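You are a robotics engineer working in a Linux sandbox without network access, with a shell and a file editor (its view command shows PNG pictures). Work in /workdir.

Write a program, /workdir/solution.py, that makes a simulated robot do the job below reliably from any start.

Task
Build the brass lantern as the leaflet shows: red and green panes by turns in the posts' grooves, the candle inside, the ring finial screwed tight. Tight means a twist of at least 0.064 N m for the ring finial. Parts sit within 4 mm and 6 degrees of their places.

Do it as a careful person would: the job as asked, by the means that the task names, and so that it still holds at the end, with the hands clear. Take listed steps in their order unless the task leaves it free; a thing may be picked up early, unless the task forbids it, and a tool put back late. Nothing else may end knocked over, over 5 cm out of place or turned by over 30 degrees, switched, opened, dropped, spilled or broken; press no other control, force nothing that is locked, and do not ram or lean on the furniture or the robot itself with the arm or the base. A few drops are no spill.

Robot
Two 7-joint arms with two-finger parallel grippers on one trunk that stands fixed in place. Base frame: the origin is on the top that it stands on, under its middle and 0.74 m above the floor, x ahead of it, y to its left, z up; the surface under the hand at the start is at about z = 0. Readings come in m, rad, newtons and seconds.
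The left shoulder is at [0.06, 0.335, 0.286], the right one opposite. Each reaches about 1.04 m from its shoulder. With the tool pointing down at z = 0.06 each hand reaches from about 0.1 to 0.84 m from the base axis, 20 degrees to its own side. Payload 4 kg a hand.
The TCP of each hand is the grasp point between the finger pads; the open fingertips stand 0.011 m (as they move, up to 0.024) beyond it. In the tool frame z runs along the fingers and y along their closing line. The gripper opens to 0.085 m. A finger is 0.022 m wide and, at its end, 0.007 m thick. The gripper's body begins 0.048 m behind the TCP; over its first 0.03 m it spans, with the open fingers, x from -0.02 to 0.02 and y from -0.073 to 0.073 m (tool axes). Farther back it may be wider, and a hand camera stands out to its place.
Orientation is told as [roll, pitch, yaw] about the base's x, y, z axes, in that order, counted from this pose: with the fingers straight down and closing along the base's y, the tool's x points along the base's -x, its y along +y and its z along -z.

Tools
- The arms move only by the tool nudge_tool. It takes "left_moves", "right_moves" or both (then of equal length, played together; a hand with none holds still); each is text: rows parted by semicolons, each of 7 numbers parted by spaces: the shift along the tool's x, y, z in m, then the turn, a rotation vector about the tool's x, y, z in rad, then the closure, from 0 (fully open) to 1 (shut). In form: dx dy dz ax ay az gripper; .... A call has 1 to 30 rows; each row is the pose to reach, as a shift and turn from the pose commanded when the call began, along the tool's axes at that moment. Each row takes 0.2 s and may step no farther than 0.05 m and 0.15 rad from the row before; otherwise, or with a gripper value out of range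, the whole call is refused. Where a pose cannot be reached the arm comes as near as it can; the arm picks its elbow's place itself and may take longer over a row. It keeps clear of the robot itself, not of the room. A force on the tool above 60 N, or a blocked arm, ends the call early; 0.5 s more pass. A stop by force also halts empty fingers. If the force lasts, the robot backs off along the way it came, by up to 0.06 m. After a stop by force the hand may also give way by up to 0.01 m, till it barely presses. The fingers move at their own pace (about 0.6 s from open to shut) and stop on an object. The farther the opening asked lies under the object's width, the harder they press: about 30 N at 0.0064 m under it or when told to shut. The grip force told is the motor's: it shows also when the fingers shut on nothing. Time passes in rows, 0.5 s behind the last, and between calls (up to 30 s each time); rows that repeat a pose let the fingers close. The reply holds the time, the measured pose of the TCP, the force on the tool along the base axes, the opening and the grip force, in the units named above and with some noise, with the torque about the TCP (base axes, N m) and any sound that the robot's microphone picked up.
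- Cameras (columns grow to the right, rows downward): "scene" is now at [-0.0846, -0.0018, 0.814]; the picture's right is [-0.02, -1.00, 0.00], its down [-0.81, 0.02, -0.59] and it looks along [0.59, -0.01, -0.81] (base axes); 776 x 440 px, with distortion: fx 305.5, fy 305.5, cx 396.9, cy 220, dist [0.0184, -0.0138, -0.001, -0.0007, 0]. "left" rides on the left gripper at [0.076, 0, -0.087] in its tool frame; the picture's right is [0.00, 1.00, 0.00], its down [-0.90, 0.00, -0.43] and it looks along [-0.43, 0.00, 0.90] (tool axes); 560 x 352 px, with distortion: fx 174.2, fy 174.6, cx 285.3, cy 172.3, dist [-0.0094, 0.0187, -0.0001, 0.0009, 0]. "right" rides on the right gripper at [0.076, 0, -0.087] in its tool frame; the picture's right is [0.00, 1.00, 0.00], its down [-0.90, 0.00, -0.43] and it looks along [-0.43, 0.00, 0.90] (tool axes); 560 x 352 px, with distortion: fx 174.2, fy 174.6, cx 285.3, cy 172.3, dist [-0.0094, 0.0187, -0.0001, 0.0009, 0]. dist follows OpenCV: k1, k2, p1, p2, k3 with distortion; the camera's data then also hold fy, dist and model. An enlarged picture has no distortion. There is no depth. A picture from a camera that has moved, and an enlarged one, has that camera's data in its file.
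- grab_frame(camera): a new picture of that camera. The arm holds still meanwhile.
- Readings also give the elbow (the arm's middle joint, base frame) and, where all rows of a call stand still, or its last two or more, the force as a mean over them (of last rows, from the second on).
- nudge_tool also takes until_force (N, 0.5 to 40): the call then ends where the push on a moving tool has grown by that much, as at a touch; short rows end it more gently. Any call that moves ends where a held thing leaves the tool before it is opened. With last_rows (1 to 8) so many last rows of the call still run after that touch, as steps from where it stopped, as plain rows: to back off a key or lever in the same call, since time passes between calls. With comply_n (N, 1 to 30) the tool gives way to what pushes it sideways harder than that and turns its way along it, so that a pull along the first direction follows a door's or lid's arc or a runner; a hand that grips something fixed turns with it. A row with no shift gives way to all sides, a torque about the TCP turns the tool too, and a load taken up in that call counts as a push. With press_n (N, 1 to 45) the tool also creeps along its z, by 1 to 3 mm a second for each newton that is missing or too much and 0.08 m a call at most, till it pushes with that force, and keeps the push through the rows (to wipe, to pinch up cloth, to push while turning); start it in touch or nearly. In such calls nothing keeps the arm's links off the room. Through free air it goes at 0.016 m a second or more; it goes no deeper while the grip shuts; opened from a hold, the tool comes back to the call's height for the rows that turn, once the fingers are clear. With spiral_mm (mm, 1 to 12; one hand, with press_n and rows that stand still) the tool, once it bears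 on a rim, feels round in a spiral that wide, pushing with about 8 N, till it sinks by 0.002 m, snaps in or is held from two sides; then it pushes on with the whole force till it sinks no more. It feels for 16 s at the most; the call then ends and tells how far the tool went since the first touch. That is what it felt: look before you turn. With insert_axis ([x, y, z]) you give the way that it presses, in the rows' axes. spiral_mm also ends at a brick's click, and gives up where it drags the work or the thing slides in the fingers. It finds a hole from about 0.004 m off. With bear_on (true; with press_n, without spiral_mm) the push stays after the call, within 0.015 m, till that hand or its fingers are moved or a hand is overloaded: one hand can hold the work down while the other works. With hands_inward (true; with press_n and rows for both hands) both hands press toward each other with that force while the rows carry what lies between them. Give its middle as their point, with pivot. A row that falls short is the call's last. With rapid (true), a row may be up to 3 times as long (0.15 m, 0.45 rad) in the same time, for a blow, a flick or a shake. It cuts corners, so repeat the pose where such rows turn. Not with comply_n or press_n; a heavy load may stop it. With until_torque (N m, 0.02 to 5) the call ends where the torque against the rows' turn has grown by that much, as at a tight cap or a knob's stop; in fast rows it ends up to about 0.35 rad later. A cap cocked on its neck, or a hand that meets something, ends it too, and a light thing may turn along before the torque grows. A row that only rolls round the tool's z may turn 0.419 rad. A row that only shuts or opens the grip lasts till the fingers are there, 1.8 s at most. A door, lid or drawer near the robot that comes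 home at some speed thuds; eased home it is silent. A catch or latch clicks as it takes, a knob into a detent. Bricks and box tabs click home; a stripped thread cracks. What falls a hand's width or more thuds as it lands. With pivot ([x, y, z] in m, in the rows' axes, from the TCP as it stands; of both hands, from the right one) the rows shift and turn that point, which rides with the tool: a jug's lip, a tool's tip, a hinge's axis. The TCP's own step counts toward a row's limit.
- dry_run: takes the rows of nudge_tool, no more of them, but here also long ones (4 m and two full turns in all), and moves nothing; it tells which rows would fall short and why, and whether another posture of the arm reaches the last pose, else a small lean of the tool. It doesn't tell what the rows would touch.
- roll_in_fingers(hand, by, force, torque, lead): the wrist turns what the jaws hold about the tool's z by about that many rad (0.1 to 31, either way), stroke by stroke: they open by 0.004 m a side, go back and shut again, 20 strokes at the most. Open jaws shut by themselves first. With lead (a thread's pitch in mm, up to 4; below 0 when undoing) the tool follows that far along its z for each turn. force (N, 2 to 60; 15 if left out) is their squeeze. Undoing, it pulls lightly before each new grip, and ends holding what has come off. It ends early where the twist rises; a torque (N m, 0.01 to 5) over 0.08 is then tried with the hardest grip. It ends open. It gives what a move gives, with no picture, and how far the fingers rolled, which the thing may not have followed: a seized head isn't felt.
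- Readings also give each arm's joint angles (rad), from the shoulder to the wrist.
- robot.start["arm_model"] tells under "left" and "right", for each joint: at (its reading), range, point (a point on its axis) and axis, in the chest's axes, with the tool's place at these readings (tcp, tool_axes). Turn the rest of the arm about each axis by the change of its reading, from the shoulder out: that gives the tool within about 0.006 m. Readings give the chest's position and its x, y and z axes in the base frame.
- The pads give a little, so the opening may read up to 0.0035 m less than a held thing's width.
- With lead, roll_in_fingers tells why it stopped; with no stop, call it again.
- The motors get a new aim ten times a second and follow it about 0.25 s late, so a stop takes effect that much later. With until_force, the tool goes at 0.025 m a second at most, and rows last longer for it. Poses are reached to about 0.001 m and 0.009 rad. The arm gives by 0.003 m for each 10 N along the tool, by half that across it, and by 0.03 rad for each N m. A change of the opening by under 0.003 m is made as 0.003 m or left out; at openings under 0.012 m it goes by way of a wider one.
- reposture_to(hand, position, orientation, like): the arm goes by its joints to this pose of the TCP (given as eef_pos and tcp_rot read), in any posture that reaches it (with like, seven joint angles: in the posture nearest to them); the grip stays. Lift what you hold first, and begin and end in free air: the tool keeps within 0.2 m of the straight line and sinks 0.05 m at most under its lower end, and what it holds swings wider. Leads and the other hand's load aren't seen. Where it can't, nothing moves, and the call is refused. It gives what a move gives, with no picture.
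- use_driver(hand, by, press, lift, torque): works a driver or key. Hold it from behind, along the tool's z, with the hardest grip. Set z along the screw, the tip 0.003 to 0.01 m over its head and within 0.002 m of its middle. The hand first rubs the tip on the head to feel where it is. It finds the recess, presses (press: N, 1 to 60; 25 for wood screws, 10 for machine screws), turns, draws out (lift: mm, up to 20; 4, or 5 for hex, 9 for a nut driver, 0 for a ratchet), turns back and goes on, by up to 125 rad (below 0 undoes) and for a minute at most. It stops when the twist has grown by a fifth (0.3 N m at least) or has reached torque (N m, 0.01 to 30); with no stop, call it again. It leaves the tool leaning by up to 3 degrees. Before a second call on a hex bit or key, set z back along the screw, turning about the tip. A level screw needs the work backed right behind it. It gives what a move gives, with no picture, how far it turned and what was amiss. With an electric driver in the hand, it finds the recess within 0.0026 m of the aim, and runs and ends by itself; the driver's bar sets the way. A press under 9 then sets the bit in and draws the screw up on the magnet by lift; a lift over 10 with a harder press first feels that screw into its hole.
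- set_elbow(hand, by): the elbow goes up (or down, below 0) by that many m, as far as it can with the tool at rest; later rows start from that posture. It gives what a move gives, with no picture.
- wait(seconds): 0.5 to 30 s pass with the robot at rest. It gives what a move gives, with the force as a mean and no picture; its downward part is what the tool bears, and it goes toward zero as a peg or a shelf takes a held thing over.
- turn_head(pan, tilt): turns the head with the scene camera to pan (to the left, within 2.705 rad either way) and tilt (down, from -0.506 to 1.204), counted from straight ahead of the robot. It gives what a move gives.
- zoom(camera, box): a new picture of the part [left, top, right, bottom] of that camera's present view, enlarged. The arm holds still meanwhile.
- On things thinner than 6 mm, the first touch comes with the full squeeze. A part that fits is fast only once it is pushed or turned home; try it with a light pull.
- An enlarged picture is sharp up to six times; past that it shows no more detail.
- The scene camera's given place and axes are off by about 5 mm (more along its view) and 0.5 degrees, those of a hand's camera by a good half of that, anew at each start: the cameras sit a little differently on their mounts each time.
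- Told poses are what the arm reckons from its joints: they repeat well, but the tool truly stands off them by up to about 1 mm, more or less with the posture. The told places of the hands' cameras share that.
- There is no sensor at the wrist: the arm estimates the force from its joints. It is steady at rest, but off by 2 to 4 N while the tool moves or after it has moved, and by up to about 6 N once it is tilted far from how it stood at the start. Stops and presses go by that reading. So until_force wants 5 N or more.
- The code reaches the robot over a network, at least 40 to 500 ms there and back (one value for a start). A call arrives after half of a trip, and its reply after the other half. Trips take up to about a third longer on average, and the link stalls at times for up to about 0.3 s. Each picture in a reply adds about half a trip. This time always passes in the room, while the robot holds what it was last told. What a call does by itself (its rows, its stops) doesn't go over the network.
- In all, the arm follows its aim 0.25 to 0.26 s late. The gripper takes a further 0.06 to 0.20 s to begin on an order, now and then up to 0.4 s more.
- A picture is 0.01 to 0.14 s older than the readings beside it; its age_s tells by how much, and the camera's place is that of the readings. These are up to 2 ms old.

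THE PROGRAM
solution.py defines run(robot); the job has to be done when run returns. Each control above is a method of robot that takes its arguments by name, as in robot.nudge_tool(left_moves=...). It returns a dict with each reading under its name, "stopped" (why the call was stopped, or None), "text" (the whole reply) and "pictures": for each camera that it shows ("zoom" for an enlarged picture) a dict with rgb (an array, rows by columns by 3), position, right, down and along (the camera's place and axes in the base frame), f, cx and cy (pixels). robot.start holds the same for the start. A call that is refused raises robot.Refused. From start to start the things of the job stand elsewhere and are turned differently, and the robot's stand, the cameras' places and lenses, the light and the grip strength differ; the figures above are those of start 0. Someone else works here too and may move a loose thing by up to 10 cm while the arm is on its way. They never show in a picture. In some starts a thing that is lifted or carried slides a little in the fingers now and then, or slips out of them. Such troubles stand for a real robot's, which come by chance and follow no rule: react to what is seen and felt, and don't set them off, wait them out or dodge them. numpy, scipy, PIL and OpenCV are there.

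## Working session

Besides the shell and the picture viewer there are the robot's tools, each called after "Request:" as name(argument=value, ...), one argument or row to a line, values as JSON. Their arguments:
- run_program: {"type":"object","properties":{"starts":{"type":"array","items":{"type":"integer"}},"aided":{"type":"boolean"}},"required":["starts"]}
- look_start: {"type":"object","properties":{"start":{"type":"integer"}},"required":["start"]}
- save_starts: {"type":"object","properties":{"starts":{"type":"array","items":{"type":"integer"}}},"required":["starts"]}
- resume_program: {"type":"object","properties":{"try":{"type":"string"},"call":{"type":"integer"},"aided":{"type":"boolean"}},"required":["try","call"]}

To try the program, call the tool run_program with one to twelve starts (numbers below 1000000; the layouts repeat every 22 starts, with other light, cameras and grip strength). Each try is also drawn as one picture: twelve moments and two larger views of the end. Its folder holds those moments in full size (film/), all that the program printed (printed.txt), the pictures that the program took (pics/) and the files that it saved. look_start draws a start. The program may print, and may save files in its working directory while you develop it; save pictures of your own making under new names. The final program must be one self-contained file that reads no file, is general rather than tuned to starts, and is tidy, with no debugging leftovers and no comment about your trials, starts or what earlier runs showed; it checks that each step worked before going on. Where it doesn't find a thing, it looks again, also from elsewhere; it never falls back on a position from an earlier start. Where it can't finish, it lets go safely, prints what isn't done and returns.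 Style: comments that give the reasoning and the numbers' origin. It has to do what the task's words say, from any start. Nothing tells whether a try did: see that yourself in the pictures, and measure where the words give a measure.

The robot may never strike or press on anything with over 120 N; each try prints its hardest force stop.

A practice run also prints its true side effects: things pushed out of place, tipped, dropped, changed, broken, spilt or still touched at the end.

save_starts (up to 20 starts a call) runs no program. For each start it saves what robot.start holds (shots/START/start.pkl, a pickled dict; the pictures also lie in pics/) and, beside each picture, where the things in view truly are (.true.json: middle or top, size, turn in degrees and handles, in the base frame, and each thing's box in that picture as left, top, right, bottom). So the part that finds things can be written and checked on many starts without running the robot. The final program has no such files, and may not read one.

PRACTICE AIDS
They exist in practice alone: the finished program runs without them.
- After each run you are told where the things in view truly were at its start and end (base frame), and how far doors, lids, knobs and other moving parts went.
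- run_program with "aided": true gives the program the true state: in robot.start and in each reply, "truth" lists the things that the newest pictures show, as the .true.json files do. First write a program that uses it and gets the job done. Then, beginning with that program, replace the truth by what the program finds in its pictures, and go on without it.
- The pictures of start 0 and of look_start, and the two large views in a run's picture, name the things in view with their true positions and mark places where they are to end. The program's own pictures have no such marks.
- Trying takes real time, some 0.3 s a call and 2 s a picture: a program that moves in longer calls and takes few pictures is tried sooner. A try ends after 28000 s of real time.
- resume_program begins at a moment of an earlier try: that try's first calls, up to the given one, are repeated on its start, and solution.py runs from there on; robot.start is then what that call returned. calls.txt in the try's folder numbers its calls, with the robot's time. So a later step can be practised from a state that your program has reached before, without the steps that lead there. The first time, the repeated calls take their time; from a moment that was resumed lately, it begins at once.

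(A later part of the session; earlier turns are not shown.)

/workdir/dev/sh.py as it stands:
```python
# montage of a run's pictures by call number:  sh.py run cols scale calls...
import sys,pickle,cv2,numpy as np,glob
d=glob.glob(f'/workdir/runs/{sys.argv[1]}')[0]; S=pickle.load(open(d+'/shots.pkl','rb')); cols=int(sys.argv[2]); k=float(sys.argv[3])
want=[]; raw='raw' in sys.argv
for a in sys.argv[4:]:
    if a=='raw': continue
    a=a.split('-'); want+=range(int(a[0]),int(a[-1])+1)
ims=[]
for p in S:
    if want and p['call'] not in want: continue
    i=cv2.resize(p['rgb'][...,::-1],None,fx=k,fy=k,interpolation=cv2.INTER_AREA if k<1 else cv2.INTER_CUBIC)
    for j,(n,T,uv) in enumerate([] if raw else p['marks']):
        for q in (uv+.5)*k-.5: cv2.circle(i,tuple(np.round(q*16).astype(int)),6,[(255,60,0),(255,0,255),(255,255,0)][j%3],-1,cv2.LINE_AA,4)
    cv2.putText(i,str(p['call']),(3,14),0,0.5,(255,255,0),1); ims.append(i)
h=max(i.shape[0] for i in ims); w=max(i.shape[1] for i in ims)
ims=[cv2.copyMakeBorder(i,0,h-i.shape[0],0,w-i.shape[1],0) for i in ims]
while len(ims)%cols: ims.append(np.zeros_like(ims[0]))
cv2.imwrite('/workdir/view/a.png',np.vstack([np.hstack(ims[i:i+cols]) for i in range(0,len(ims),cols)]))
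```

```bash
cd /workdir; sed -n '/survey finial/,$p' runs/026_start80/log.txt | cut -c1-300 | head -34
```

```text
[47 109] survey finial [(0.71, '[ 599.  -198.    17.9] y-90.0 t90.0')]
[48 124]    . nudge r [ 0.546  -0.2361  0.1898] F [0.4, 0.8, 0.3] M [-0.18, 0.1, 0.06] w 0.0504 q7 0.176  
[49 124] believe finial 0.67 tint 1.0 [ 598.2 -199.3   22. ] y90.3 t89.7 [1. 0. 0.]
[50 128]    . nudge r [ 0.6159 -0.1985  0.087 ] F [0.6, 1.4, -0.5] M [-0.2, 0.05, -0.01] w 0.0504 q7 0.12  
[51 128] believe finial 0.68 tint 1.0 [ 598.2 -199.4   22. ] y90.1 t89.9 [1. 0. 0.]
[51 128] plan 0.33 True [ 581.5 -357.     8. ] y-112.5 t0.0
[52 128]    T ['every row is in reach']
[53 135]    . nudge r [ 0.6342 -0.1994  0.1915] F [-0.4, 0.2, 1.6] M [-0.1, -0.24, -0.05] w 0.0504 q7 -0.176  {'right hand out of reach, approached as far as the arm can': 'row 10 (row 10: joint 6 at its end (1 is at the shoulder); short by 0.004 m and 0.087 rad)'}
[53 135] TROUBLE the right hand cannot reach its aim
[54 136]    . nudge r [ 0.6342 -0.1995  0.1944] F [-1.1, 0.7, 0.6] M [-0.12, -0.29, -0.08] w 0.0504 q7 -0.176  {'right hand out of reach, approached as far as the arm can': 'row 1 (row 1: joint 6 at its end (1 is at the shoulder); short by 0.037 m and 0.0 rad)'}
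[55 138]    . nudge r [ 0.5203 -0.2697  0.3297] F [-0.5, 1.7, 0.6] M [-0.19, 0.03, -0.08] w 0.0504 q7 -0.154  
[57 142]    . nudge r [ 0.5715 -0.3893  0.3305] F [-0.3, 2.4, -1.7] M [-0.36, 0.02, -0.03] w 0.0504 q7 0.099  
[58 142] survey finial [(0.71, '[ 599.  -198.    17.9] y116.6 t90.0')]
[59 154]    . nudge r [ 0.5482 -0.2386  0.1909] F [0.7, 2.2, -1.4] M [-0.36, 0.1, -0.14] w 0.0504 q7 0.248  
[60 154] believe finial 0.68 tint 1.0 [ 598.3 -199.3   22.1] y90.4 t89.7 [1.   0.   0.01]
[61 158]    . nudge r [ 0.6156 -0.1983  0.0865] F [-0.3, 0.4, 0.4] M [-0.17, -0.01, -0.05] w 0.0504 q7 0.194  
[62 158] believe finial 0.67 tint 1.0 [ 598.2 -199.3   22. ] y90.2 t89.9 [1. 0. 0.]
[62 158] plan 0.33 True [ 581.5 -357.     8. ] y-112.5 t0.0
[63 158]    T ['every row is in reach']
[64 164]    . nudge r [ 0.6344 -0.1989  0.1912] F [0.5, 1.3, 0.8] M [-0.29, 0.02, 0.08] w 0.0504 q7 -0.155  {'right hand out of reach, approached as far as the arm can': 'row 10 (row 10: joint 6 at its end (1 is at the shoulder); short by 0.004 m and 0.087 rad)'}
[64 164] TROUBLE the right hand cannot reach its aim
[65 165]    . nudge r [ 0.634  -0.1993  0.1943] F [0.3, 0.1, 0.6] M [-0.17, -0.05, -0.02] w 0.0504 q7 -0.157  {'right hand out of reach, approached as far as the arm can': 'row 1 (row 1: joint 6 at its end (1 is at the shoulder); short by 0.037 m and 0.0 rad)'}
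[66 168]    . nudge r [ 0.5208 -0.2695  0.3297] F [0.5, 2.2, 0.5] M [-0.28, 0.03, -0.05] w 0.0504 q7 -0.147  
[68 170]    . nudge r [ 0.5709 -0.3914  0.3295] F [1.3, -1.0, -0.2] M [0.08, 0.21, -0.06] w 0.0504 q7 0.106  
[69 170] survey finial [(0.72, '[ 599.  -198.    17.9] y116.6 t90.0')]
[70 182]    . nudge r [ 0.5463 -0.2371  0.1896] F [0.7, 1.9, 0.4] M [-0.3, 0.03, 0.05] w 0.0504 q7 0.244  
[71 182] believe finial 0.68 tint 1.0 [ 598.2 -199.2   22.2] y179.7 t89.5 [1.   0.   0.01]
[72 186]    . nudge r [ 0.6165 -0.1988  0.0879] F [0.4, 1.6, 0.2] M [-0.15, 0.03, -0.08] w 0.0504 q7 0.197  
[73 186] believe finial 0.67 tint 1.0 [ 598.1 -199.2   22.1] y176.6 t89.9 [1. 0. 0.]
[73 186] plan 0.36 True [ 581.5 -357.     8. ] y-112.5 t0.0
[74 186]    T ['every row is in reach']
[75 193]    . nudge r [ 0.6339 -0.199   0.1915] F [-1.1, 0.1, -1.1] M [-0.1, -0.14, -0.05] w 0.0504 q7 -0.169  {'right hand out of reach, approached as far as the arm can': 'row 10 (row 10: joint 6 at its end (1 is at the shoulder); short by 0.003 m and 0.07 rad)'}
[75 193] TROUBLE the right hand cannot reach its aim
[76 194]    . nudge r [ 0.6343 -0.1994  0.1953] F [0.0, 0.6, -0.5] M [-0.14, 0.01, -0.11] w 0.0504 q7 -0.185  {'right hand out of reach, approached as far as the arm can': 'row 1 (row 1: joint 6 at its end (1 is at the shoulder); short by 0.037 m and 0.0 rad)'}
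```

```bash
cd /workdir; sed -n '/survey finial/,$p' runs/026_start79/log.txt | grep -v '   \.\|   T' | cut -c1-190 | head -90
```

```text
[47 111] survey finial [(0.69, '[ 637.3 -191.1   17.9] y-23.4 t90.0')]
[49 128] believe finial 0.71 tint 1.0 [ 635.8 -193.2   21.9] y-50.4 t90.2 [-0.77 -0.64 -0.  ]
[51 132] believe finial 0.72 tint 1.0 [ 635.8 -193.4   22.6] y-50.4 t90.0 [-0.77 -0.64 -0.  ]
[51 132] plan 2.24 False [ 579.5 -321.5   21.9] y26.6 t90.0
[56 143] gripped 0.0276 [ 618.9 -206.    32.7] y39.6 t179.9
[57 145] TROUBLE the finial slipped out of the right hand
[60 149] see base 0.62 top [ 0.1  0.1 -0. ] [-0. -0. -0.]
[64 155] survey finial [(0.66, '[ 619. -201.    4.] y112.5 t0.0')]
[66 166] believe finial 0.7 tint 1.0 [ 631.1 -189.2   21.5] y-50.8 t90.1 [-0.77 -0.63 -0.  ]
[68 170] believe finial 0.71 tint 1.0 [ 631.1 -189.3   22.7] y-50.7 t90.0 [-0.77 -0.63  0.  ]
[68 170] plan 2.23 False [ 579.5 -321.5   21.9] y26.6 t90.0
[73 180] gripped 0.0271 [ 615.4 -202.2   33.1] y39.3 t179.5
[75 186] set down [ 578.3 -321.6   23.1] y-44.7 t90.1
[79 194] believe finial 0.76 tint 0.96 [ 578.1 -321.4   23.3] y90.9 t88.9 [ 0.   -1.    0.02]
[81 198] believe finial 0.77 tint 0.96 [ 578.2 -321.3   22.4] y126.2 t89.9 [ 0.01 -1.    0.  ]
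[81 198] plan 0.35 True [ 607.  -251.5    8. ] y90.0 t0.0
[86 209] gripped 0.0271 [ 577.3 -347.    35.1] y-89.3 t155.0
[88 217] set down [ 606.1 -251.6    8.3] y90.2 t0.4
[92 226] believe finial 0.86 tint 0.9 [ 605.4 -252.4    9.2] y45.0 t2.4 [0.04 0.01 1.  ]
[94 230] believe finial 0.7 tint 0.96 [ 606.  -252.     8.5] y45.0 t0.9 [ 0.01 -0.01  1.  ]
[94 230] STATE cup
[96 233] believe cup 0.89 tint 1.0 [ 546.1 -389.6    7.3] y-0.0 t2.2 [0.04 0.01 1.  ]
[98 237] believe cup 0.78 tint 0.93 [ 547.1 -389.3    8.2] y0.0 t0.2 [-0. -0.  1.]
[101 243] gripped 0.03 [ 547.2 -390.    44.6] y14.8 t179.7
[102 245] TROUBLE the cup slipped out of the right hand
[105 250] see base 0.61 top [ 0.2  0.1 -0. ] [-0. -0. -0.]
[107 253] see cup 0.34 top [ 7.2 -0.  -0.9] [1.1 2.5 0. ]
[109 256] see cup 0.49 top [ 3.5  6.2 -2.9] [ 0.5  0.3 -0. ]
[109 256] STATE candle
[111 260] believe candle 0.88 tint 1.0 [ 562.3 -289.3    9.9] y-0.0 t0.5 [-0.01 -0.    1.  ]
[113 263] believe candle 0.78 tint 0.67 [ 561.7 -289.4    8.8] y-0.0 t0.2 [ 0. -0.  1.]
[116 269] gripped 0.0208 [ 561.8 -290.3   73.1] y-0.2 t179.8
[118 273] held 0.71 [0.2 0.4 0.1] [ 0.8 -0.   0. ]
[118 273] held 0.74 [ 0.4  0.4 -0.1] [ 1.  -0.1  0. ]
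[118 273] see cup 0.34 top [ 3.6 -0.5  0.2] [-0.7  1.   0.1]
[120 278] put candle [0.4 0.6 2.9]
[123 281] see candle 0.18 top [ 1.1 -6.4 -0.1] [1.2 0.  0. ]
[125 284] see candle 0.24 top [-5.3  5.1 -0.2] [-1.5  0.5  0. ]
[127 289] see candle 0.08 top [ 6.5  5.  -0.3] [0.2 1.4 0. ]
[127 289] TROUBLE the candle is not in its seat
[130 292] see base 0.58 top [ 0.1 -0.1 -0. ] [-0. -0.  0.]
[130 292] see cup 0.33 top [ 0.  -3.9  0.2] [ 0.5 -0.2 -0. ]
[132 295] see cup 0.38 top [ 3.5 -5.7 -1.7] [ 0.5 -0.  -0. ]
[134 298] see cup 0.38 top [ 0.2  2.8 -1. ] [-1.2  0.1  0. ]
[136 303] see cup 0.02 top [2.4 4.9 0.3] [-0.5  0.7 -0. ]
[138 305] see candle 0.08 top [-0.3 -2.7 -0.2] [-0.4 -0.8 -0. ]
[140 308] see candle 0.13 top [ 3.5 -1.8 -0.4] [0.4 0.7 0. ]
[142 312] see candle 0.07 top [-2.1 -4.4 -0.5] [ 0.5 -0.9  0. ]
[142 312] STATE cup
[146 321] survey cup [(0.78, '[ 544. -395.    4.] y0.0 t0.0')]
[148 327] believe cup 0.9 tint 1.0 [ 545.6 -394.9    7.5] y0.0 t1.7 [0.03 0.01 1.  ]
[150 330] believe cup 0.77 tint 0.92 [ 546.5 -394.8    8. ] y-0.0 t0.4 [-0.  0.  1.]
[153 337] gripped 0.0293 [ 545.9 -395.1   44. ] y15.1 t179.5
[155 341] held 0.37 [ 1.4 -0.   0.9] [-0. -0. -0.]
[155 341] held 0.59 [2.  0.  1.1] [  0.4 -10.3   0.1]
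[155 341] see base 0.58 top [-0.5 -0.2  0. ] [ 0. -0. -0.]
[157 345] put cup [ 2.3  2.2 16. ]
[159 347] held 0.3 [-0.2  0.8  0. ] [-0.1 -0.1 -0. ]
[159 347] held 0.72 [10.6  0.  -0.8] [-0.2 -3.9 -0.2]
[159 347] see base 0.58 top [ 0.1  0.  -0. ] [ 0. -0.  0.]
[161 350] put first cup [ 4.2  3.7 23.7]
[163 356] put cup [14.7 12.2 15.5]
[165 358] held 0.7 [0.2 0.  0.1] [0. 0. 0.]
[165 358] held 0.77 [-0.6  0.   0.1] [ 0.  -3.7  0. ]
[165 358] see base 0.55 top [ 0.2 -0.1  0. ] [ 0.  -0.   0.1]
[167 362] put first cup [ 2.9  2.4 22.8]
[169 371] put cup [24.3 22.1  3.4]
[172 374] see cup 0.28 top [ 2.7  3.4 -0.2] [ 0.3  0.6 -0. ]
[174 377] see cup 0.15 top [-3.2 -1.1 -0. ] [ 0.6 -0.1  0. ]
[176 382] see cup 0.22 top [ 6.7 -0.4  0.1] [0.9 0.7 0. ]
[176 382] TROUBLE the cup is not in its seat
[179 385] see base 0.58 top [ 0.1  0.3 -0. ] [-0.  -0.  -0.1]
[181 388] see cup 0.23 top [ 4.6 -0.3 -1.1] [0.7 0.3 0. ]
[183 391] see cup 0.26 top [ 1.4  3.9 -0.5] [-0.8  0.4 -0. ]
[185 396] see cup 0.13 top [-5.  -5.3 -0.3] [ 0.6 -0.7 -0. ]
[185 396] STATE cup
[190 407] survey cup [(0.49, '[452.7 244.9  19. ] y-23.4 t90.0')]
[192 412] believe cup 0.72 tint 0.7 [476.2 211.7  28.7] y175.5 t92.2 [-1.    0.06 -0.04]
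[194 415] believe cup 0.04 tint 0.0 [476.  212.7  34.9] y178.3 t92.3 [-1.    0.06 -0.04]
[194 415] TROUBLE the cup is not where it was seen
[196 420] STATE cup
[200 424] survey cup [(0.45, '[446.7 250.9  19. ] y-23.4 t90.0')]
[202 428] believe cup 0.55 tint 0.39 [453.  217.    6.2] y177.0 t91.7 [-1.    0.05 -0.03]
[204 431] believe cup 0.31 tint 0.31 [453.  208.8   4.2] y177.0 t93.2 [-1.    0.05 -0.06]
[204 431] TROUBLE the cup is not where it was seen
[206 440] STATE cup
[210 446] survey cup []
[215 456] survey cup []
[220 466] survey cup []
[224 472] survey cup []
```

```bash
cd /workdir; awk '/TROUBLE/{f=1} f' runs/026_start74/log.txt | grep -v '   \.\|   T' | cut -c1-200 | head -120; grep -B12 -m1 TROUBLE runs/026_start74/log.txt | cut -c1-200
```

```text
[240 530] TROUBLE the red pane slipped out of the left hand
[243 535] see base 0.56 top [0.4 0.4 0. ] [0.  0.  0.1]
[243 535] see cup 0.69 top [ 0.8  0.9 -0.1] [ 0.3 -0.1 -0. ]
[243 535] see candle 0.89 top [-0.3 -0.1  0.8] [0.  0.1 0. ]
[243 535] see post 0.63 top [ 0.2 -0.  -0.3] [0.2 0.4 1.6]
[243 535] see post 0.71 top [ 0.1 -1.3 -0.4] [ 0.2  0.5 -0.3]
[243 535] see post 0.69 top [-0.1 -0.5 -0.3] [-0.2 -0.1 -0.2]
[243 535] see post 0.64 top [ 0.4 -1.  -0.4] [ 0.   0.3 -0.8]
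[243 535] see post 0.61 top [-0.1 -0.3 -0. ] [ 0.  0. -0.]
[243 535] see post 0.57 top [-0.4 -0.5 -0.2] [0.1 0.2 1. ]
[243 535] see red pane 0.7 top [ 0.8 -0.8  0.2] [ 1.  -0.2  0.9]
[243 535] see green pane 0.68 top [0.8 0.1 0.1] [ 0.7  0.2 -1.9]
[243 535] see red pane 0.63 top [-0.4  0.4  0. ] [-0.3  0.2 -2.1]
[243 535] see green pane 0.68 top [-0.6  0.1  0.4] [-0.1  0.1 -0.1]
[245 538] see red pane 0.45 top [-2.6 -2.4 -0. ] [-2.1 -1.1  1.4]
[247 542] see red pane 0.51 top [ 1.2 -4.8  0. ] [ 1.1 -1.   0.2]
[249 546] see red pane 0.38 top [-2.7  1.6  0.2] [-0.4  0.1 -2.8]
[249 546] STATE red pane
[253 552] survey red pane []
[257 558] survey red pane [(0.55, '[620.7 260.2   5.5] y84.0 t90.0'), (0.45, '[595.  238.4   8. ] y157.5 t0.0')]
[259 564] believe red pane 0.73 tint 0.68 [624.5 242.1   5.2] y89.1 t88.9 [-1.    0.02  0.02]
[261 566] believe red pane 0.47 tint 0.48 [519.8 243.9  12.1] y-91.1 t88.7 [ 1.   -0.02  0.02]
[266 578] gripped 0.0549 [554.5 242.9  42.4] y178.8 t178.8
[267 580] TROUBLE the red pane slipped out of the left hand
[271 588] see base 0.55 top [-0.1 -0.1  0. ] [ 0. -0. -0.]
[271 588] see cup 0.69 top [-2.6 -1.8 -0.2] [0.2 0.4 0. ]
[271 588] see candle 0.9 top [ 0.2 -0.1  0.7] [0.1 0.2 0. ]
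[271 588] see post 0.64 top [ 0.  -0.  -0.3] [-0. -0.  0.]
[271 588] see post 0.71 top [ 0.  -0.  -0.3] [ 0.4 -0.   0.2]
[271 588] see post 0.67 top [-0.1 -0.  -0.2] [-0.1 -0.  -0.1]
[271 588] see post 0.65 top [ 0.  -0.1 -0.4] [0.  0.1 0.1]
[271 588] see post 0.62 top [-0.1  0.  -0. ] [ 0.1 -0.   0.6]
[271 588] see post 0.61 top [ 0.1 -0.  -0.1] [ 0.3 -0.2  0.5]
[271 588] see red pane 0.71 top [ 0.2 -0.1  0. ] [ 0.  -0.1 -0.1]
[271 588] see green pane 0.67 top [1.8 2.2 0.5] [0.1 0.9 0.1]
[271 588] see red pane 0.61 top [0. 0. 0.] [-0.   0.   0.1]
[271 588] see green pane 0.65 top [0.2 0.1 0.5] [ 0.  -0.1 -0. ]
[271 588] STATE red pane
[275 593] survey red pane []
[280 604] survey red pane []
[285 612] survey red pane []
[289 619] survey red pane [(0.51, '[370.6 520.5   5.5] y72.0 t90.0'), (0.48, '[340.6 532.5   5.5] y72.0 t90.0')]
[291 627] believe red pane 0.32 tint 0.9 [334.8 508.2   7.7] y-6.0 t92.1 [ 0.11  0.99 -0.04]
[291 627] TROUBLE the red pane is not where it was seen
[292 629] STATE red pane
[296 634] survey red pane [(0.56, '[532. 245.   8.] y90.0 t0.0'), (0.51, '[364. 578.   8.] y120.0 t0.0')]
[298 642] believe red pane 0.52 tint 0.13 [520.5 249.4   8.2] y85.7 t0.4 [0.01 0.   1.  ]
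[298 642] TROUBLE the red pane is not where it was seen
[299 644] STATE red pane
[303 652] survey red pane [(0.51, '[364. 578.   8.] y120.0 t0.0'), (0.48, '[391. 572.   8.] y127.5 t0.0')]
[305 658] believe red pane 0.31 tint 0.68 [363.2 572.1   8. ] y113.5 t0.2 [-0. -0.  1.]
[305 658] TROUBLE the red pane is not where it was seen
[306 660] STATE red pane
[310 665] survey red pane [(0.5, '[391. 572.   8.] y127.5 t0.0'), (0.47, '[500.  227.    5.5] y-90.0 t90.0')]
[312 672] believe red pane 0.29 tint 0.78 [375.1 575.2   7.6] y133.7 t1.2 [ 0.02 -0.01  1.  ]
[312 672] TROUBLE the red pane is not where it was seen
[313 674] STATE red pane
[317 678] survey red pane [(0.47, '[599.7 230.8   5.5] y84.0 t90.0'), (0.45, '[532. 245.   8.] y90.0 t0.0')]
[319 683] believe red pane 0.67 tint 0.54 [508.4 244.3   9.8] y-94.7 t97.0 [ 0.99 -0.08 -0.12]
[321 686] believe red pane 0.43 tint 0.48 [507.3 250.6  -0.1] y-96.5 t88.1 [ 0.99 -0.11  0.03]
[326 696] gripped 0.0 [543.  249.9  48. ] y173.7 t176.7
[327 699] TROUBLE the fingers missed the red pane
[328 700] STATE red pane
[332 709] survey red pane [(0.75, '[632.7 221.8   5.5] y84.0 t90.0'), (0.49, '[565. 254.   8.] y172.5 t0.0')]
[334 715] believe red pane 0.91 tint 1.0 [533.5 239.1  20.9] y-96.9 t87.9 [ 0.99 -0.12  0.04]
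[336 717] believe red pane 0.84 tint 1.0 [533.4 239.   23.3] y-97.0 t89.3 [ 0.99 -0.12  0.01]
[340 730] gripped 0.0501 [568.2 235.1  43.4] y173.1 t179.0
[344 745] believe red pane 0.77 tint 1.0 [471.7 -75.9 215.5] y-179.8 t3.0 [-0.   -0.05  1.  ]
[345 748] TROUBLE the right hand was stopped: stopped in row 10 (left hand): the held thing left the tool; the commanded pose is now the measured one
[348 760] TROUBLE the red pane slipped out of the left hand
[351 762] see base 0.55 top [-0.  0.  0.] [-0.  -0.   0.1]
[351 762] see cup 0.68 top [-0.  -0.2 -0.2] [-0. -0.  0.]
[351 762] see candle 0.9 top [0.  0.1 0.7] [0.  0.1 0. ]
[351 762] see post 0.65 top [ 0.2  0.1 -0.3] [ 0.7 -0.3 -0.6]
[351 762] see post 0.72 top [ 0.1 -0.1 -0.2] [-0.  -0.1 -0.1]
[351 762] see post 0.69 top [ 0.1  0.2 -0.3] [0.  0.1 0. ]
[351 762] see post 0.67 top [-0.  -0.2 -0.4] [ 0.   0.1 -0. ]
[351 762] see post 0.61 top [0.  0.1 0. ] [-0.   0.  -0.5]
[351 762] see post 0.59 top [-0.1 -0.  -0. ] [ 0.2 -0.2 -0.2]
[351 762] see red pane 0.71 top [0.1 0.  0.1] [ 0.  -0.1 -0.1]
[351 762] see green pane 0.67 top [0.2 0.3 0.1] [-0.1  0.1 -0.1]
[351 762] see red pane 0.61 top [-0.  0.  0.] [ 0.   0.  -0.2]
[351 762] see green pane 0.72 top [ 2.7 -0.2  0.1] [ 0.  -0.8 -0.2]
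[351 762] STATE red pane
[355 769] survey red pane [(0.45, '[370. 533.   8.] y90.0 t0.0'), (0.39, '[391. 572.   8.] y127.5 t0.0')]
[357 775] believe red pane 0.3 tint 0.71 [380.8 527.5   8. ] y95.0 t0.9 [ 0.02 -0.    1.  ]
[357 775] TROUBLE the red pane is not where it was seen
[359 781] end real 2546 cpu 104
[230 514] see green pane 0.7 top [ 0.4 -0.2  0.3] [-0.5 -0.1 -0.1]
[230 514] STATE red pane
[231 517]    . nudge l [0.5701 0.2017 0.3299] F [0.8, 1.4, 0.0] M [-0.03, 0.06, 0.15] w 0.0201 q7 -0.309  
[233 519]    . nudge l [0.521  0.321  0.3303] F [-0.6, -0.7, -1.3] M [0.21, -0.17, 0.07] w 0.0201 q7 -0.065  
[234 519] survey red pane [(0.48, '[619. 245.   8.] y97.5 t0.0')]
[235 524]    . nudge l [0.6195 0.2463 0.1519] F [0.4, 0.9, 2.0] M [0.0, -0.08, 0.0] w 0.0201 q7 1.04  
[236 524] believe red pane 0.83 tint 0.87 [619.  242.7   8.5] y89.2 t0.4 [-0.01  0.    1.  ]
[237 525]    . nudge l [0.6193 0.2438 0.1445] F [-0.7, 0.6, 0.6] M [-0.04, -0.12, -0.05] w 0.0201 q7 1.162  
[238 528]    . nudge l [0.6188 0.2434 0.113 ] F [-0.4, -0.3, 1.0] M [0.14, -0.07, 0.02] w 0.0201 q7 1.15  
[239 529]    . nudge l [0.6189 0.2435 0.113 ] F [-0.4, -0.4, 1.0] M [0.16, -0.06, 0.0] w 0.0033 q7 1.15  
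[239 529] gripped 0.0033 [618.2 242.6 113. ] y-90.8 t179.9
[240 530]    . nudge l [0.6185 0.2443 0.2555] F [0.2, 0.5, 0.0] M [0.01, -0.1, 0.02] w 0.0 q7 1.222 stopped in row 4 (left hand): the held thing left the tool; the commanded pose is now the  
[240 530] TROUBLE the red pane slipped out of the left hand
```

```bash
cd /workdir; python3 dev/sh.py '026_start74' 3 0.62 raw 234 251 253 257 259 261 273 275 317 319 332 334 336 344 355 2>&1 | tail -3; grep -h 'slipped' -B1 runs/0[12]*/log.txt | grep -v '^--' | cut -c1-110 | tail -60
```

```text
[128 245]    . nudge r [ 0.4484 -0.1038  0.2893] F [-0.4, 0.2, -1.1] w 0.0 q7 -0.578 stopped in row 16 (right 
[128 245] TROUBLE what the right hand held slipped out of it
[257 562]    . nudge l [0.5709 0.4222 0.1681] F [0.5, -0.2, 0.6] M [-0.02, -0.04, 0.03] w 0.0 q7 0.407 stopped
[257 562] TROUBLE the crown slipped out of the left hand
[240 530]    . nudge l [0.6185 0.2443 0.2555] F [0.2, 0.5, 0.0] M [0.01, -0.1, 0.02] w 0.0 q7 1.222 stopped in
[240 530] TROUBLE the red pane slipped out of the left hand
[267 580]    . nudge l [0.5539 0.2439 0.1958] F [0.6, 0.6, -0.9] M [0.02, 0.0, 0.06] w 0.0147 q7 2.438 stopped
[267 580] TROUBLE the red pane slipped out of the left hand
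[348 760]    . nudge l [0.5177 0.0849 0.2774] F [0.0, 0.0, 1.5] M [0.1, -0.11, 0.03] w 0.0 q7 0.028  
[348 760] TROUBLE the red pane slipped out of the left hand
[123 244]    . nudge r [ 0.4556 -0.2079  0.2573] F [-1.2, -1.7, -0.2] M [0.25, -0.23, 0.09] w 0.0 q7 0.951 sto
[123 244] TROUBLE the post slipped out of the right hand
[271 551]    . nudge l [0.4926 0.1894 0.2439] F [0.8, 0.0, -1.5] M [0.03, 0.24, -0.01] w 0.0 q7 1.028 stopped 
[271 551] TROUBLE the green pane slipped out of the left hand
[57 145]    . nudge r [ 0.6211 -0.2062  0.1782] F [-0.3, -1.5, 0.9] M [0.21, -0.14, 0.04] w 0.0 q7 0.311 stopp
[57 145] TROUBLE the finial slipped out of the right hand
[102 245]    . nudge r [ 0.5487 -0.3787  0.1998] F [1.3, 0.3, 1.2] M [-0.25, 0.14, -0.04] w 0.0 q7 0.342 stopp
[102 245] TROUBLE the cup slipped out of the right hand
[276 642]    . nudge l [0.5405 0.2546 0.2472] F [0.6, 0.2, -0.3] M [0.02, -0.01, -0.13] w 0.0 q7 1.389 stopped
[276 642] TROUBLE the green pane slipped out of the left hand
```

View /workdir/view/a.png

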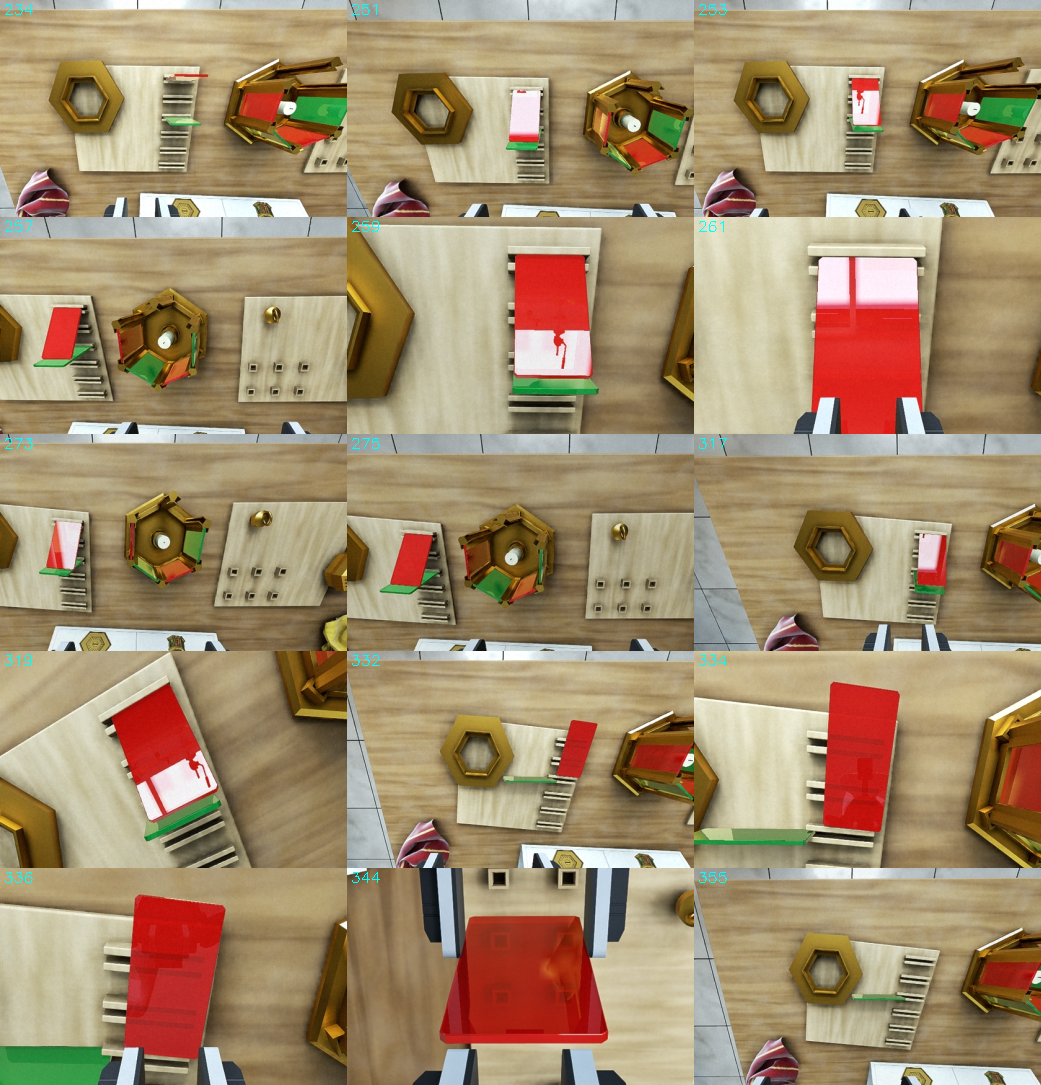

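```bash
cd /workdir; sed -n '/^\[340 730\] gripped/,/^\[348 760\] TROUBLE/p' runs/026_start74/log.txt | cut -c1-230; for r in 78 81 85; do echo == $r; awk '/TROUBLE/{f=14} f>0 && !/   \.|   T|\] see /{print; f--}' runs/026_start$r/log.txt | cut -c1-170 | head -48; done
```

```text
[340 730] gripped 0.0501 [568.2 235.1  43.4] y173.1 t179.0
[341 736]    . nudge l [0.4989 0.026  0.3211] F [2.5, 0.7, -1.0] M [0.02, 0.43, 0.16] w 0.0501 q7 -0.939  
[342 742]    . nudge l [ 0.4713 -0.0578  0.2506] F [-0.4, 2.3, -0.5] M [0.25, -0.29, 0.0] w 0.0501 q7 -0.592  
[343 745]    . nudge r [ 0.4698 -0.0789  0.3647] F [1.4, 0.3, -1.0] M [-0.2, 0.06, 0.04] w 0.0204 q7 0.904  
[344 745] believe red pane 0.77 tint 1.0 [471.7 -75.9 215.5] y-179.8 t3.0 [-0.   -0.05  1.  ]
[345 748]    . nudge r [ 0.4708 -0.0821  0.3654] F [1.8, -2.2, -0.6] M [0.34, 0.36, -0.05] w 0.0204 q7 -0.251 stopped in row 10 (left hand): the held thing left the tool; the commanded pose is now the {'heard': 'thud'}
[345 748] TROUBLE the right hand was stopped: stopped in row 10 (left hand): the held thing left the tool; the commanded pose is now the measured one
[346 750]    . nudge r [ 0.471  -0.0828  0.4044] F [2.0, -1.2, 0.6] M [0.07, 0.44, 0.01] w 0.0204 q7 -0.248  
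[347 753]    . nudge r [ 0.448  -0.4522  0.3303] F [0.0, -0.4, -0.4] M [0.0, 0.1, 0.02] w 0.0852 q7 0.349  
[348 760]    . nudge l [0.5177 0.0849 0.2774] F [0.0, 0.0, 1.5] M [0.1, -0.11, 0.03] w 0.0 q7 0.028  
[348 760] TROUBLE the red pane slipped out of the left hand
== 78
[123 244] TROUBLE the post slipped out of the right hand
[132 258] STATE post
[134 261] believe post 0.66 tint 0.96 [ 456.1 -153.4    8.7] y0.3 t0.2 [ 0. -0.  1.]
[137 265] gripped 0.0156 [ 455.3 -153.5  126.2] y-89.8 t179.8
[139 270] held 0.55 [ 0.2 -0.2  0.3] [-0.5  0.  -0.3]
[139 270] held 0.58 [-0.4 -0.2  1.1] [-0.6  0.2 -0.5]
[141 275] put post [-0.2 -0.1 -0.2]
[144 278] STATE post
[148 283] survey post [(0.6, '[ 394.  -147.4    9. ] y60.0 t0.0'), (0.59, '[ 457.  -207.4    9. ] y0.0 t0.0'), (0.49, '[ 337.  -204.4   10.3] y90.0 t90.0'), (0.47, '[304.
[150 296] believe post 0.8 tint 0.98 [ 399.8 -154.     8.7] y0.5 t0.4 [-0.   -0.01  1.  ]
[153 302] gripped 0.0156 [ 397.8 -154.7  125.7] y90.8 t179.3
[155 307] held 0.56 [-0.1 -0.1  0.1] [0.  0.1 0.4]
[155 307] held 0.57 [-0.8 -0.1  1.1] [0.1 0.6 0.9]
[157 312] put post [ 0.4 -0.6 -0.3]
[271 551] TROUBLE the green pane slipped out of the left hand
[280 566] STATE green pane
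[284 572] survey green pane [(0.7, '[389.  189.    5.5] y-90.0 t90.0')]
[286 576] believe green pane 0.9 tint 1.0 [393.5 184.8  21.3] y-87.5 t87.4 [1.   0.04 0.05]
[288 578] believe green pane 0.9 tint 1.0 [393.9 185.   24. ] y-87.7 t90.5 [ 1.    0.04 -0.01]
[292 588] gripped 0.05 [429.2 187.1  43.3] y-177.2 t179.3
[296 603] believe green pane 0.81 tint 0.88 [468.7 -77.7 218.4] y-180.0 t1.4 [0.   0.02 1.  ]
[298 607] believe green pane 0.8 tint 0.83 [469.  -79.3 214.1] y-179.9 t1.1 [-0.01  0.02  1.  ]
[301 612] gripped 0.0031 [467.8 -77.7 318.3] y-0.0 t178.9
[307 630] touched 0.3 0.71 [ -0.7  -0.2 104.9]
[310 643] put green pane [ 0.1 -0.6 -0.4]
[313 645] STATE crown
[316 652] believe crown 0.8 tint 0.98 [469.6 401.8   7.2] y29.3 t0.2 [-0. -0.  1.]
[318 655] believe crown 0.71 tint 1.0 [469.5 401.8   7.8] y29.3 t0.0 [ 0. -0.  1.]
[347 703] TROUBLE the finial is not where it was seen
[348 704] STATE finial
[352 709] survey finial [(0.71, '[ 520.8 -309.8   17.9] y-83.4 t90.0')]
[354 716] believe finial 0.68 tint 1.0 [ 523.6 -310.1   22.6] y-108.2 t89.8 [-0.95  0.31  0.  ]
[356 718] believe finial 0.67 tint 0.99 [ 523.8 -310.2   22.3] y-108.7 t90.5 [-0.95  0.32 -0.01]
[356 718] plan 0.39 True [ 563.6 -177.     8. ] y-90.0 t0.0
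[361 733] gripped 0.0275 [ 498.6 -302.    35.2] y161.4 t154.6
[363 744] set down [ 563.1 -176.6    8.2] y-90.2 t0.3
[367 752] believe finial 0.86 tint 0.92 [ 562.7 -177.1    8.8] y45.0 t2.6 [0.02 0.04 1.  ]
[369 755] believe finial 0.69 tint 0.94 [ 562.9 -175.6    8.6] y45.1 t0.8 [ 0.01 -0.01  1.  ]
[371 759] believe finial 0.86 tint 0.93 [ 562.1 -176.5    8.8] y45.0 t2.9 [0.04 0.03 1.  ]
[373 762] believe finial 0.74 tint 0.94 [ 563.2 -175.9    8.8] y45.0 t0.1 [0. 0. 1.]
[376 766] gripped 0.0275 [ 563.5 -175.9   44.3] y45.3 t179.8
[378 769] held 0.54 [-0.1 -0.   0.5] [ 0.1 -0.   0. ]
== 81
[16 40] TROUBLE the base is not where it was seen
[21 49] survey base [(0.78, '[532.  39.   0.] y28.0 t0.0')]
[23 58] cal 0.63 [533.4  38.9   4.4] y27.9 t0.1
[25 62] cal 0.63 [534.5  39.    4.9] y27.8 t0.2
[27 66] cal 0.58 [530.4  38.3   4.3] y27.9 t0.2
[29 70] cal 0.63 [533.8  38.9   4.6] y27.8 t0.1
[31 74] cal 0.58 [535.9  35.6   4.7] y27.8 t0.1
[33 79] cal 0.62 [532.5  33.1   4.7] y27.8 t0.1
[33 79] calibrated left 0.6 [-0.8 -2.9  0.  -0.  -0.2  1.9  2.3 -0.7  4.8  0.2  2.9 -4. ] [532.6  36.1   0. ] y28.1 t0.0
[37 89] survey crown [(0.87, '[553. 404.   4.] y52.0 t0.0')]
[37 89] survey red pane [(0.74, '[433. 263.   8.] y82.5 t0.0'), (0.7, '[574. 248.   8.] y82.5 t0.0')]
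[37 89] survey green pane [(0.74, '[469. 260.   8.] y82.5 t0.0'), (0.62, '[505. 257.   8.] y90.0 t0.0'), (0.61, '[538. 254.   8.] y90.0 t0.0')]
[42 100] survey base [(0.79, '[535.  42.   0.] y28.0 t0.0')]
[44 108] cal 0.67 [532.6  40.5  -4. ] y28.0 t0.5
[276 642] TROUBLE the green pane slipped out of the left hand
[287 660] STATE green pane
[291 667] survey green pane [(0.67, '[536.7 251.4   5.5] y84.0 t90.0')]
[293 673] believe green pane 0.67 tint 1.0 [539.9 252.5  22.1] y86.4 t89.4 [-1.    0.06  0.01]
[295 676] believe green pane 0.87 tint 1.0 [439.8 258.9  24.7] y-93.5 t91.0 [ 1.   -0.06 -0.02]
[299 687] gripped 0.0 [477.4 259.2  49. ] y176.4 t178.7
[300 689] TROUBLE the fingers missed the green pane
[301 690] STATE green pane
[305 700] survey green pane [(0.68, '[440.  244.6   5.5] y-90.0 t90.0')]
[307 704] believe green pane 0.79 tint 1.0 [441.  249.2  20.6] y-93.6 t88.3 [ 1.   -0.06  0.03]
[309 707] believe green pane 0.87 tint 1.0 [441.2 249.6  23.5] y-93.7 t90.3 [ 1.   -0.06 -0.  ]
[313 718] gripped 0.0 [479.2 249.   49. ] y176.7 t178.1
[314 721] TROUBLE the fingers missed the green pane
[315 722] STATE green pane
[319 731] survey green pane [(0.74, '[536.7 233.4   5.5] y84.0 t90.0'), (0.43, '[538.  235.6   8. ] y82.5 t0.0')]
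[321 736] believe green pane 0.84 tint 1.0 [541.8 235.4  20.8] y84.1 t88.7 [-0.99  0.1   0.02]
[323 738] believe green pane 0.8 tint 1.0 [441.9 245.9  22.9] y-95.8 t90.0 [ 0.99 -0.1   0.  ]
[327 750] gripped 0.0499 [478.1 243.1  43.5] y174.1 t179.7
[331 766] believe green pane 0.8 tint 0.85 [471.6 -75.  219.5] y-179.6 t0.7 [-0.    0.01  1.  ]
[333 771] believe green pane 0.73 tint 0.77 [472.1 -76.4 214.9] y-179.7 t1.0 [-0.02  0.    1.  ]
[336 777] gripped 0.0031 [470.5 -76.4 320.6] y0.4 t179.0
[342 796] touched -0.8 0.67 [ -1.3   0.1 106.1]
[345 810] put green pane [ 0.5  0.1 -0.4]
[348 813] STATE crown
[351 820] believe crown 0.68 tint 0.95 [554.4 402.5   6.6] y51.9 t0.5 [-0.01  0.    1.  ]
[353 823] believe crown 0.54 tint 1.0 [554.1 402.5   7.5] y51.9 t0.3 [0. 0. 1.]
== 85
[249 532] TROUBLE the fingers missed the red pane
[250 532] STATE red pane
[254 537] survey red pane [(0.44, '[373. 293.   8.] y0.0 t0.0')]
[256 541] believe red pane 0.39 tint 0.52 [372.3 294.7   7.9] y-3.0 t0.3 [0. 0. 1.]
[259 545] gripped 0.0 [373.3 295.2 113.3] y-3.3 t179.7
[260 547] TROUBLE the fingers missed the red pane
[261 548] STATE red pane
[265 553] survey red pane [(0.43, '[373. 293.   8.] y0.0 t0.0')]
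[267 558] believe red pane 0.4 tint 0.53 [372.1 295.    8.2] y-4.2 t0.3 [0.01 0.   1.  ]
[270 562] gripped 0.0 [372.4 295.2 113.7] y-4.5 t179.8
[271 563] TROUBLE the fingers missed the red pane
[272 564] STATE red pane
[276 569] survey red pane []
[280 575] survey red pane [(0.85, '[394. 273.   8.] y82.5 t0.0')]
[282 580] believe red pane 0.84 tint 0.77 [396.3 270.1   8.1] y89.1 t0.0 [-0. -0.  1.]
[285 585] gripped 0.0032 [396.3 270.  113.3] y-90.7 t179.8
[288 594] touched -0.6 0.71 [ -0.3   0.2 105.6]
[291 607] put red pane [ 0.2 -0.2 -0.3]
[294 610] STATE green pane
[298 618] survey green pane [(0.88, '[463. 269.   8.] y90.0 t0.0'), (0.52, '[464.7 269.8   5.5] y84.0 t90.0')]
[300 624] believe green pane 0.89 tint 0.65 [466.7 268.7   8.2] y89.0 t0.3 [-0.01  0.    1.  ]
[303 630] gripped 0.0032 [466.  269.9 113. ] y-91.1 t179.5
[306 638] touched 0.2 0.65 [  0.    0.2 105.1]
[308 645] miss 0 [  1.5  -1.4 101.8] 0.3
```

```bash
cd /workdir; sed -n '/^\[295 676\] believe/,/^\[300 689\] TROUBLE/p;/^\[309 707\] believe/,/^\[314 721\] TROUBLE/p;/^\[323 738\] believe/,/^\[327 750\] gripped/p' runs/026_start81/log.txt | cut -c1-150; python3 dev/sh.py '026_start81' 3 0.6 raw 291 293 295 307 309 321 2>&1 | tail -3; cp view/a.png view/b.png;  python3 dev/sh.py '026_start85' 3 0.6  243-280 2>&1 | tail -3
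```

```text
[295 676] believe green pane 0.87 tint 1.0 [439.8 258.9  24.7] y-93.5 t91.0 [ 1.   -0.06 -0.02]
[296 676]    T ['every row is in reach']
[297 682]    . nudge l [0.4751 0.2584 0.0707] F [0.2, -0.4, -0.6] M [-0.02, -0.19, -0.02] w 0.0619 q7 2.463  
[298 685]    . nudge l [0.4747 0.2584 0.0421] F [-0.5, -0.8, -0.3] M [0.2, -0.24, 0.12] w 0.0619 q7 2.41  
[299 687]    . nudge l [0.4767 0.2602 0.049 ] F [-1.5, 4.1, 13.5] M [0.09, -0.47, 0.11] w 0.0 q7 2.421  
[299 687] gripped 0.0 [477.4 259.2  49. ] y176.4 t178.7
[300 689]    . nudge l [0.4767 0.2599 0.0485] F [-1.3, -0.4, -0.8] M [-0.02, -0.43, 0.09] w 0.0619 q7 2.419  
[300 689] TROUBLE the fingers missed the green pane
[309 707] believe green pane 0.87 tint 1.0 [441.2 249.6  23.5] y-93.7 t90.3 [ 1.   -0.06 -0.  ]
[310 707]    T ['every row is in reach']
[311 714]    . nudge l [0.4754 0.2496 0.0692] F [-0.7, -1.3, -1.1] M [0.07, -0.25, 0.21] w 0.0619 q7 2.269  
[312 717]    . nudge l [0.4757 0.249  0.0424] F [-0.4, -0.4, -0.2] M [0.02, -0.21, 0.1] w 0.0619 q7 2.218  
[313 718]    . nudge l [0.4785 0.25   0.049 ] F [-0.4, 0.8, 13.1] M [0.19, -0.12, 0.12] w 0.0 q7 2.229  
[313 718] gripped 0.0 [479.2 249.   49. ] y176.7 t178.1
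[314 721]    . nudge l [0.4787 0.2499 0.0489] F [-0.1, -0.3, -0.4] M [0.09, -0.12, 0.06] w 0.0619 q7 2.227  
[314 721] TROUBLE the fingers missed the green pane
[323 738] believe green pane 0.8 tint 1.0 [441.9 245.9  22.9] y-95.8 t90.0 [ 0.99 -0.1   0.  ]
[324 738]    T ['every row is in reach']
[325 745]    . nudge l [0.475  0.2439 0.0683] F [-1.1, -1.0, -1.4] M [0.32, -0.36, 0.08] w 0.0624 q7 2.197  
[326 748]    . nudge l [0.4765 0.2438 0.0412] F [-1.6, -0.7, -1.0] M [0.12, -0.31, 0.05] w 0.0624 q7 2.157  
[327 750]    . nudge l [0.4774 0.244  0.0435] F [-0.4, -0.2, 3.0] M [0.37, -0.11, -0.11] w 0.0499 q7 2.154  
[327 750] gripped 0.0499 [478.1 243.1  43.5] y174.1 t179.7
```

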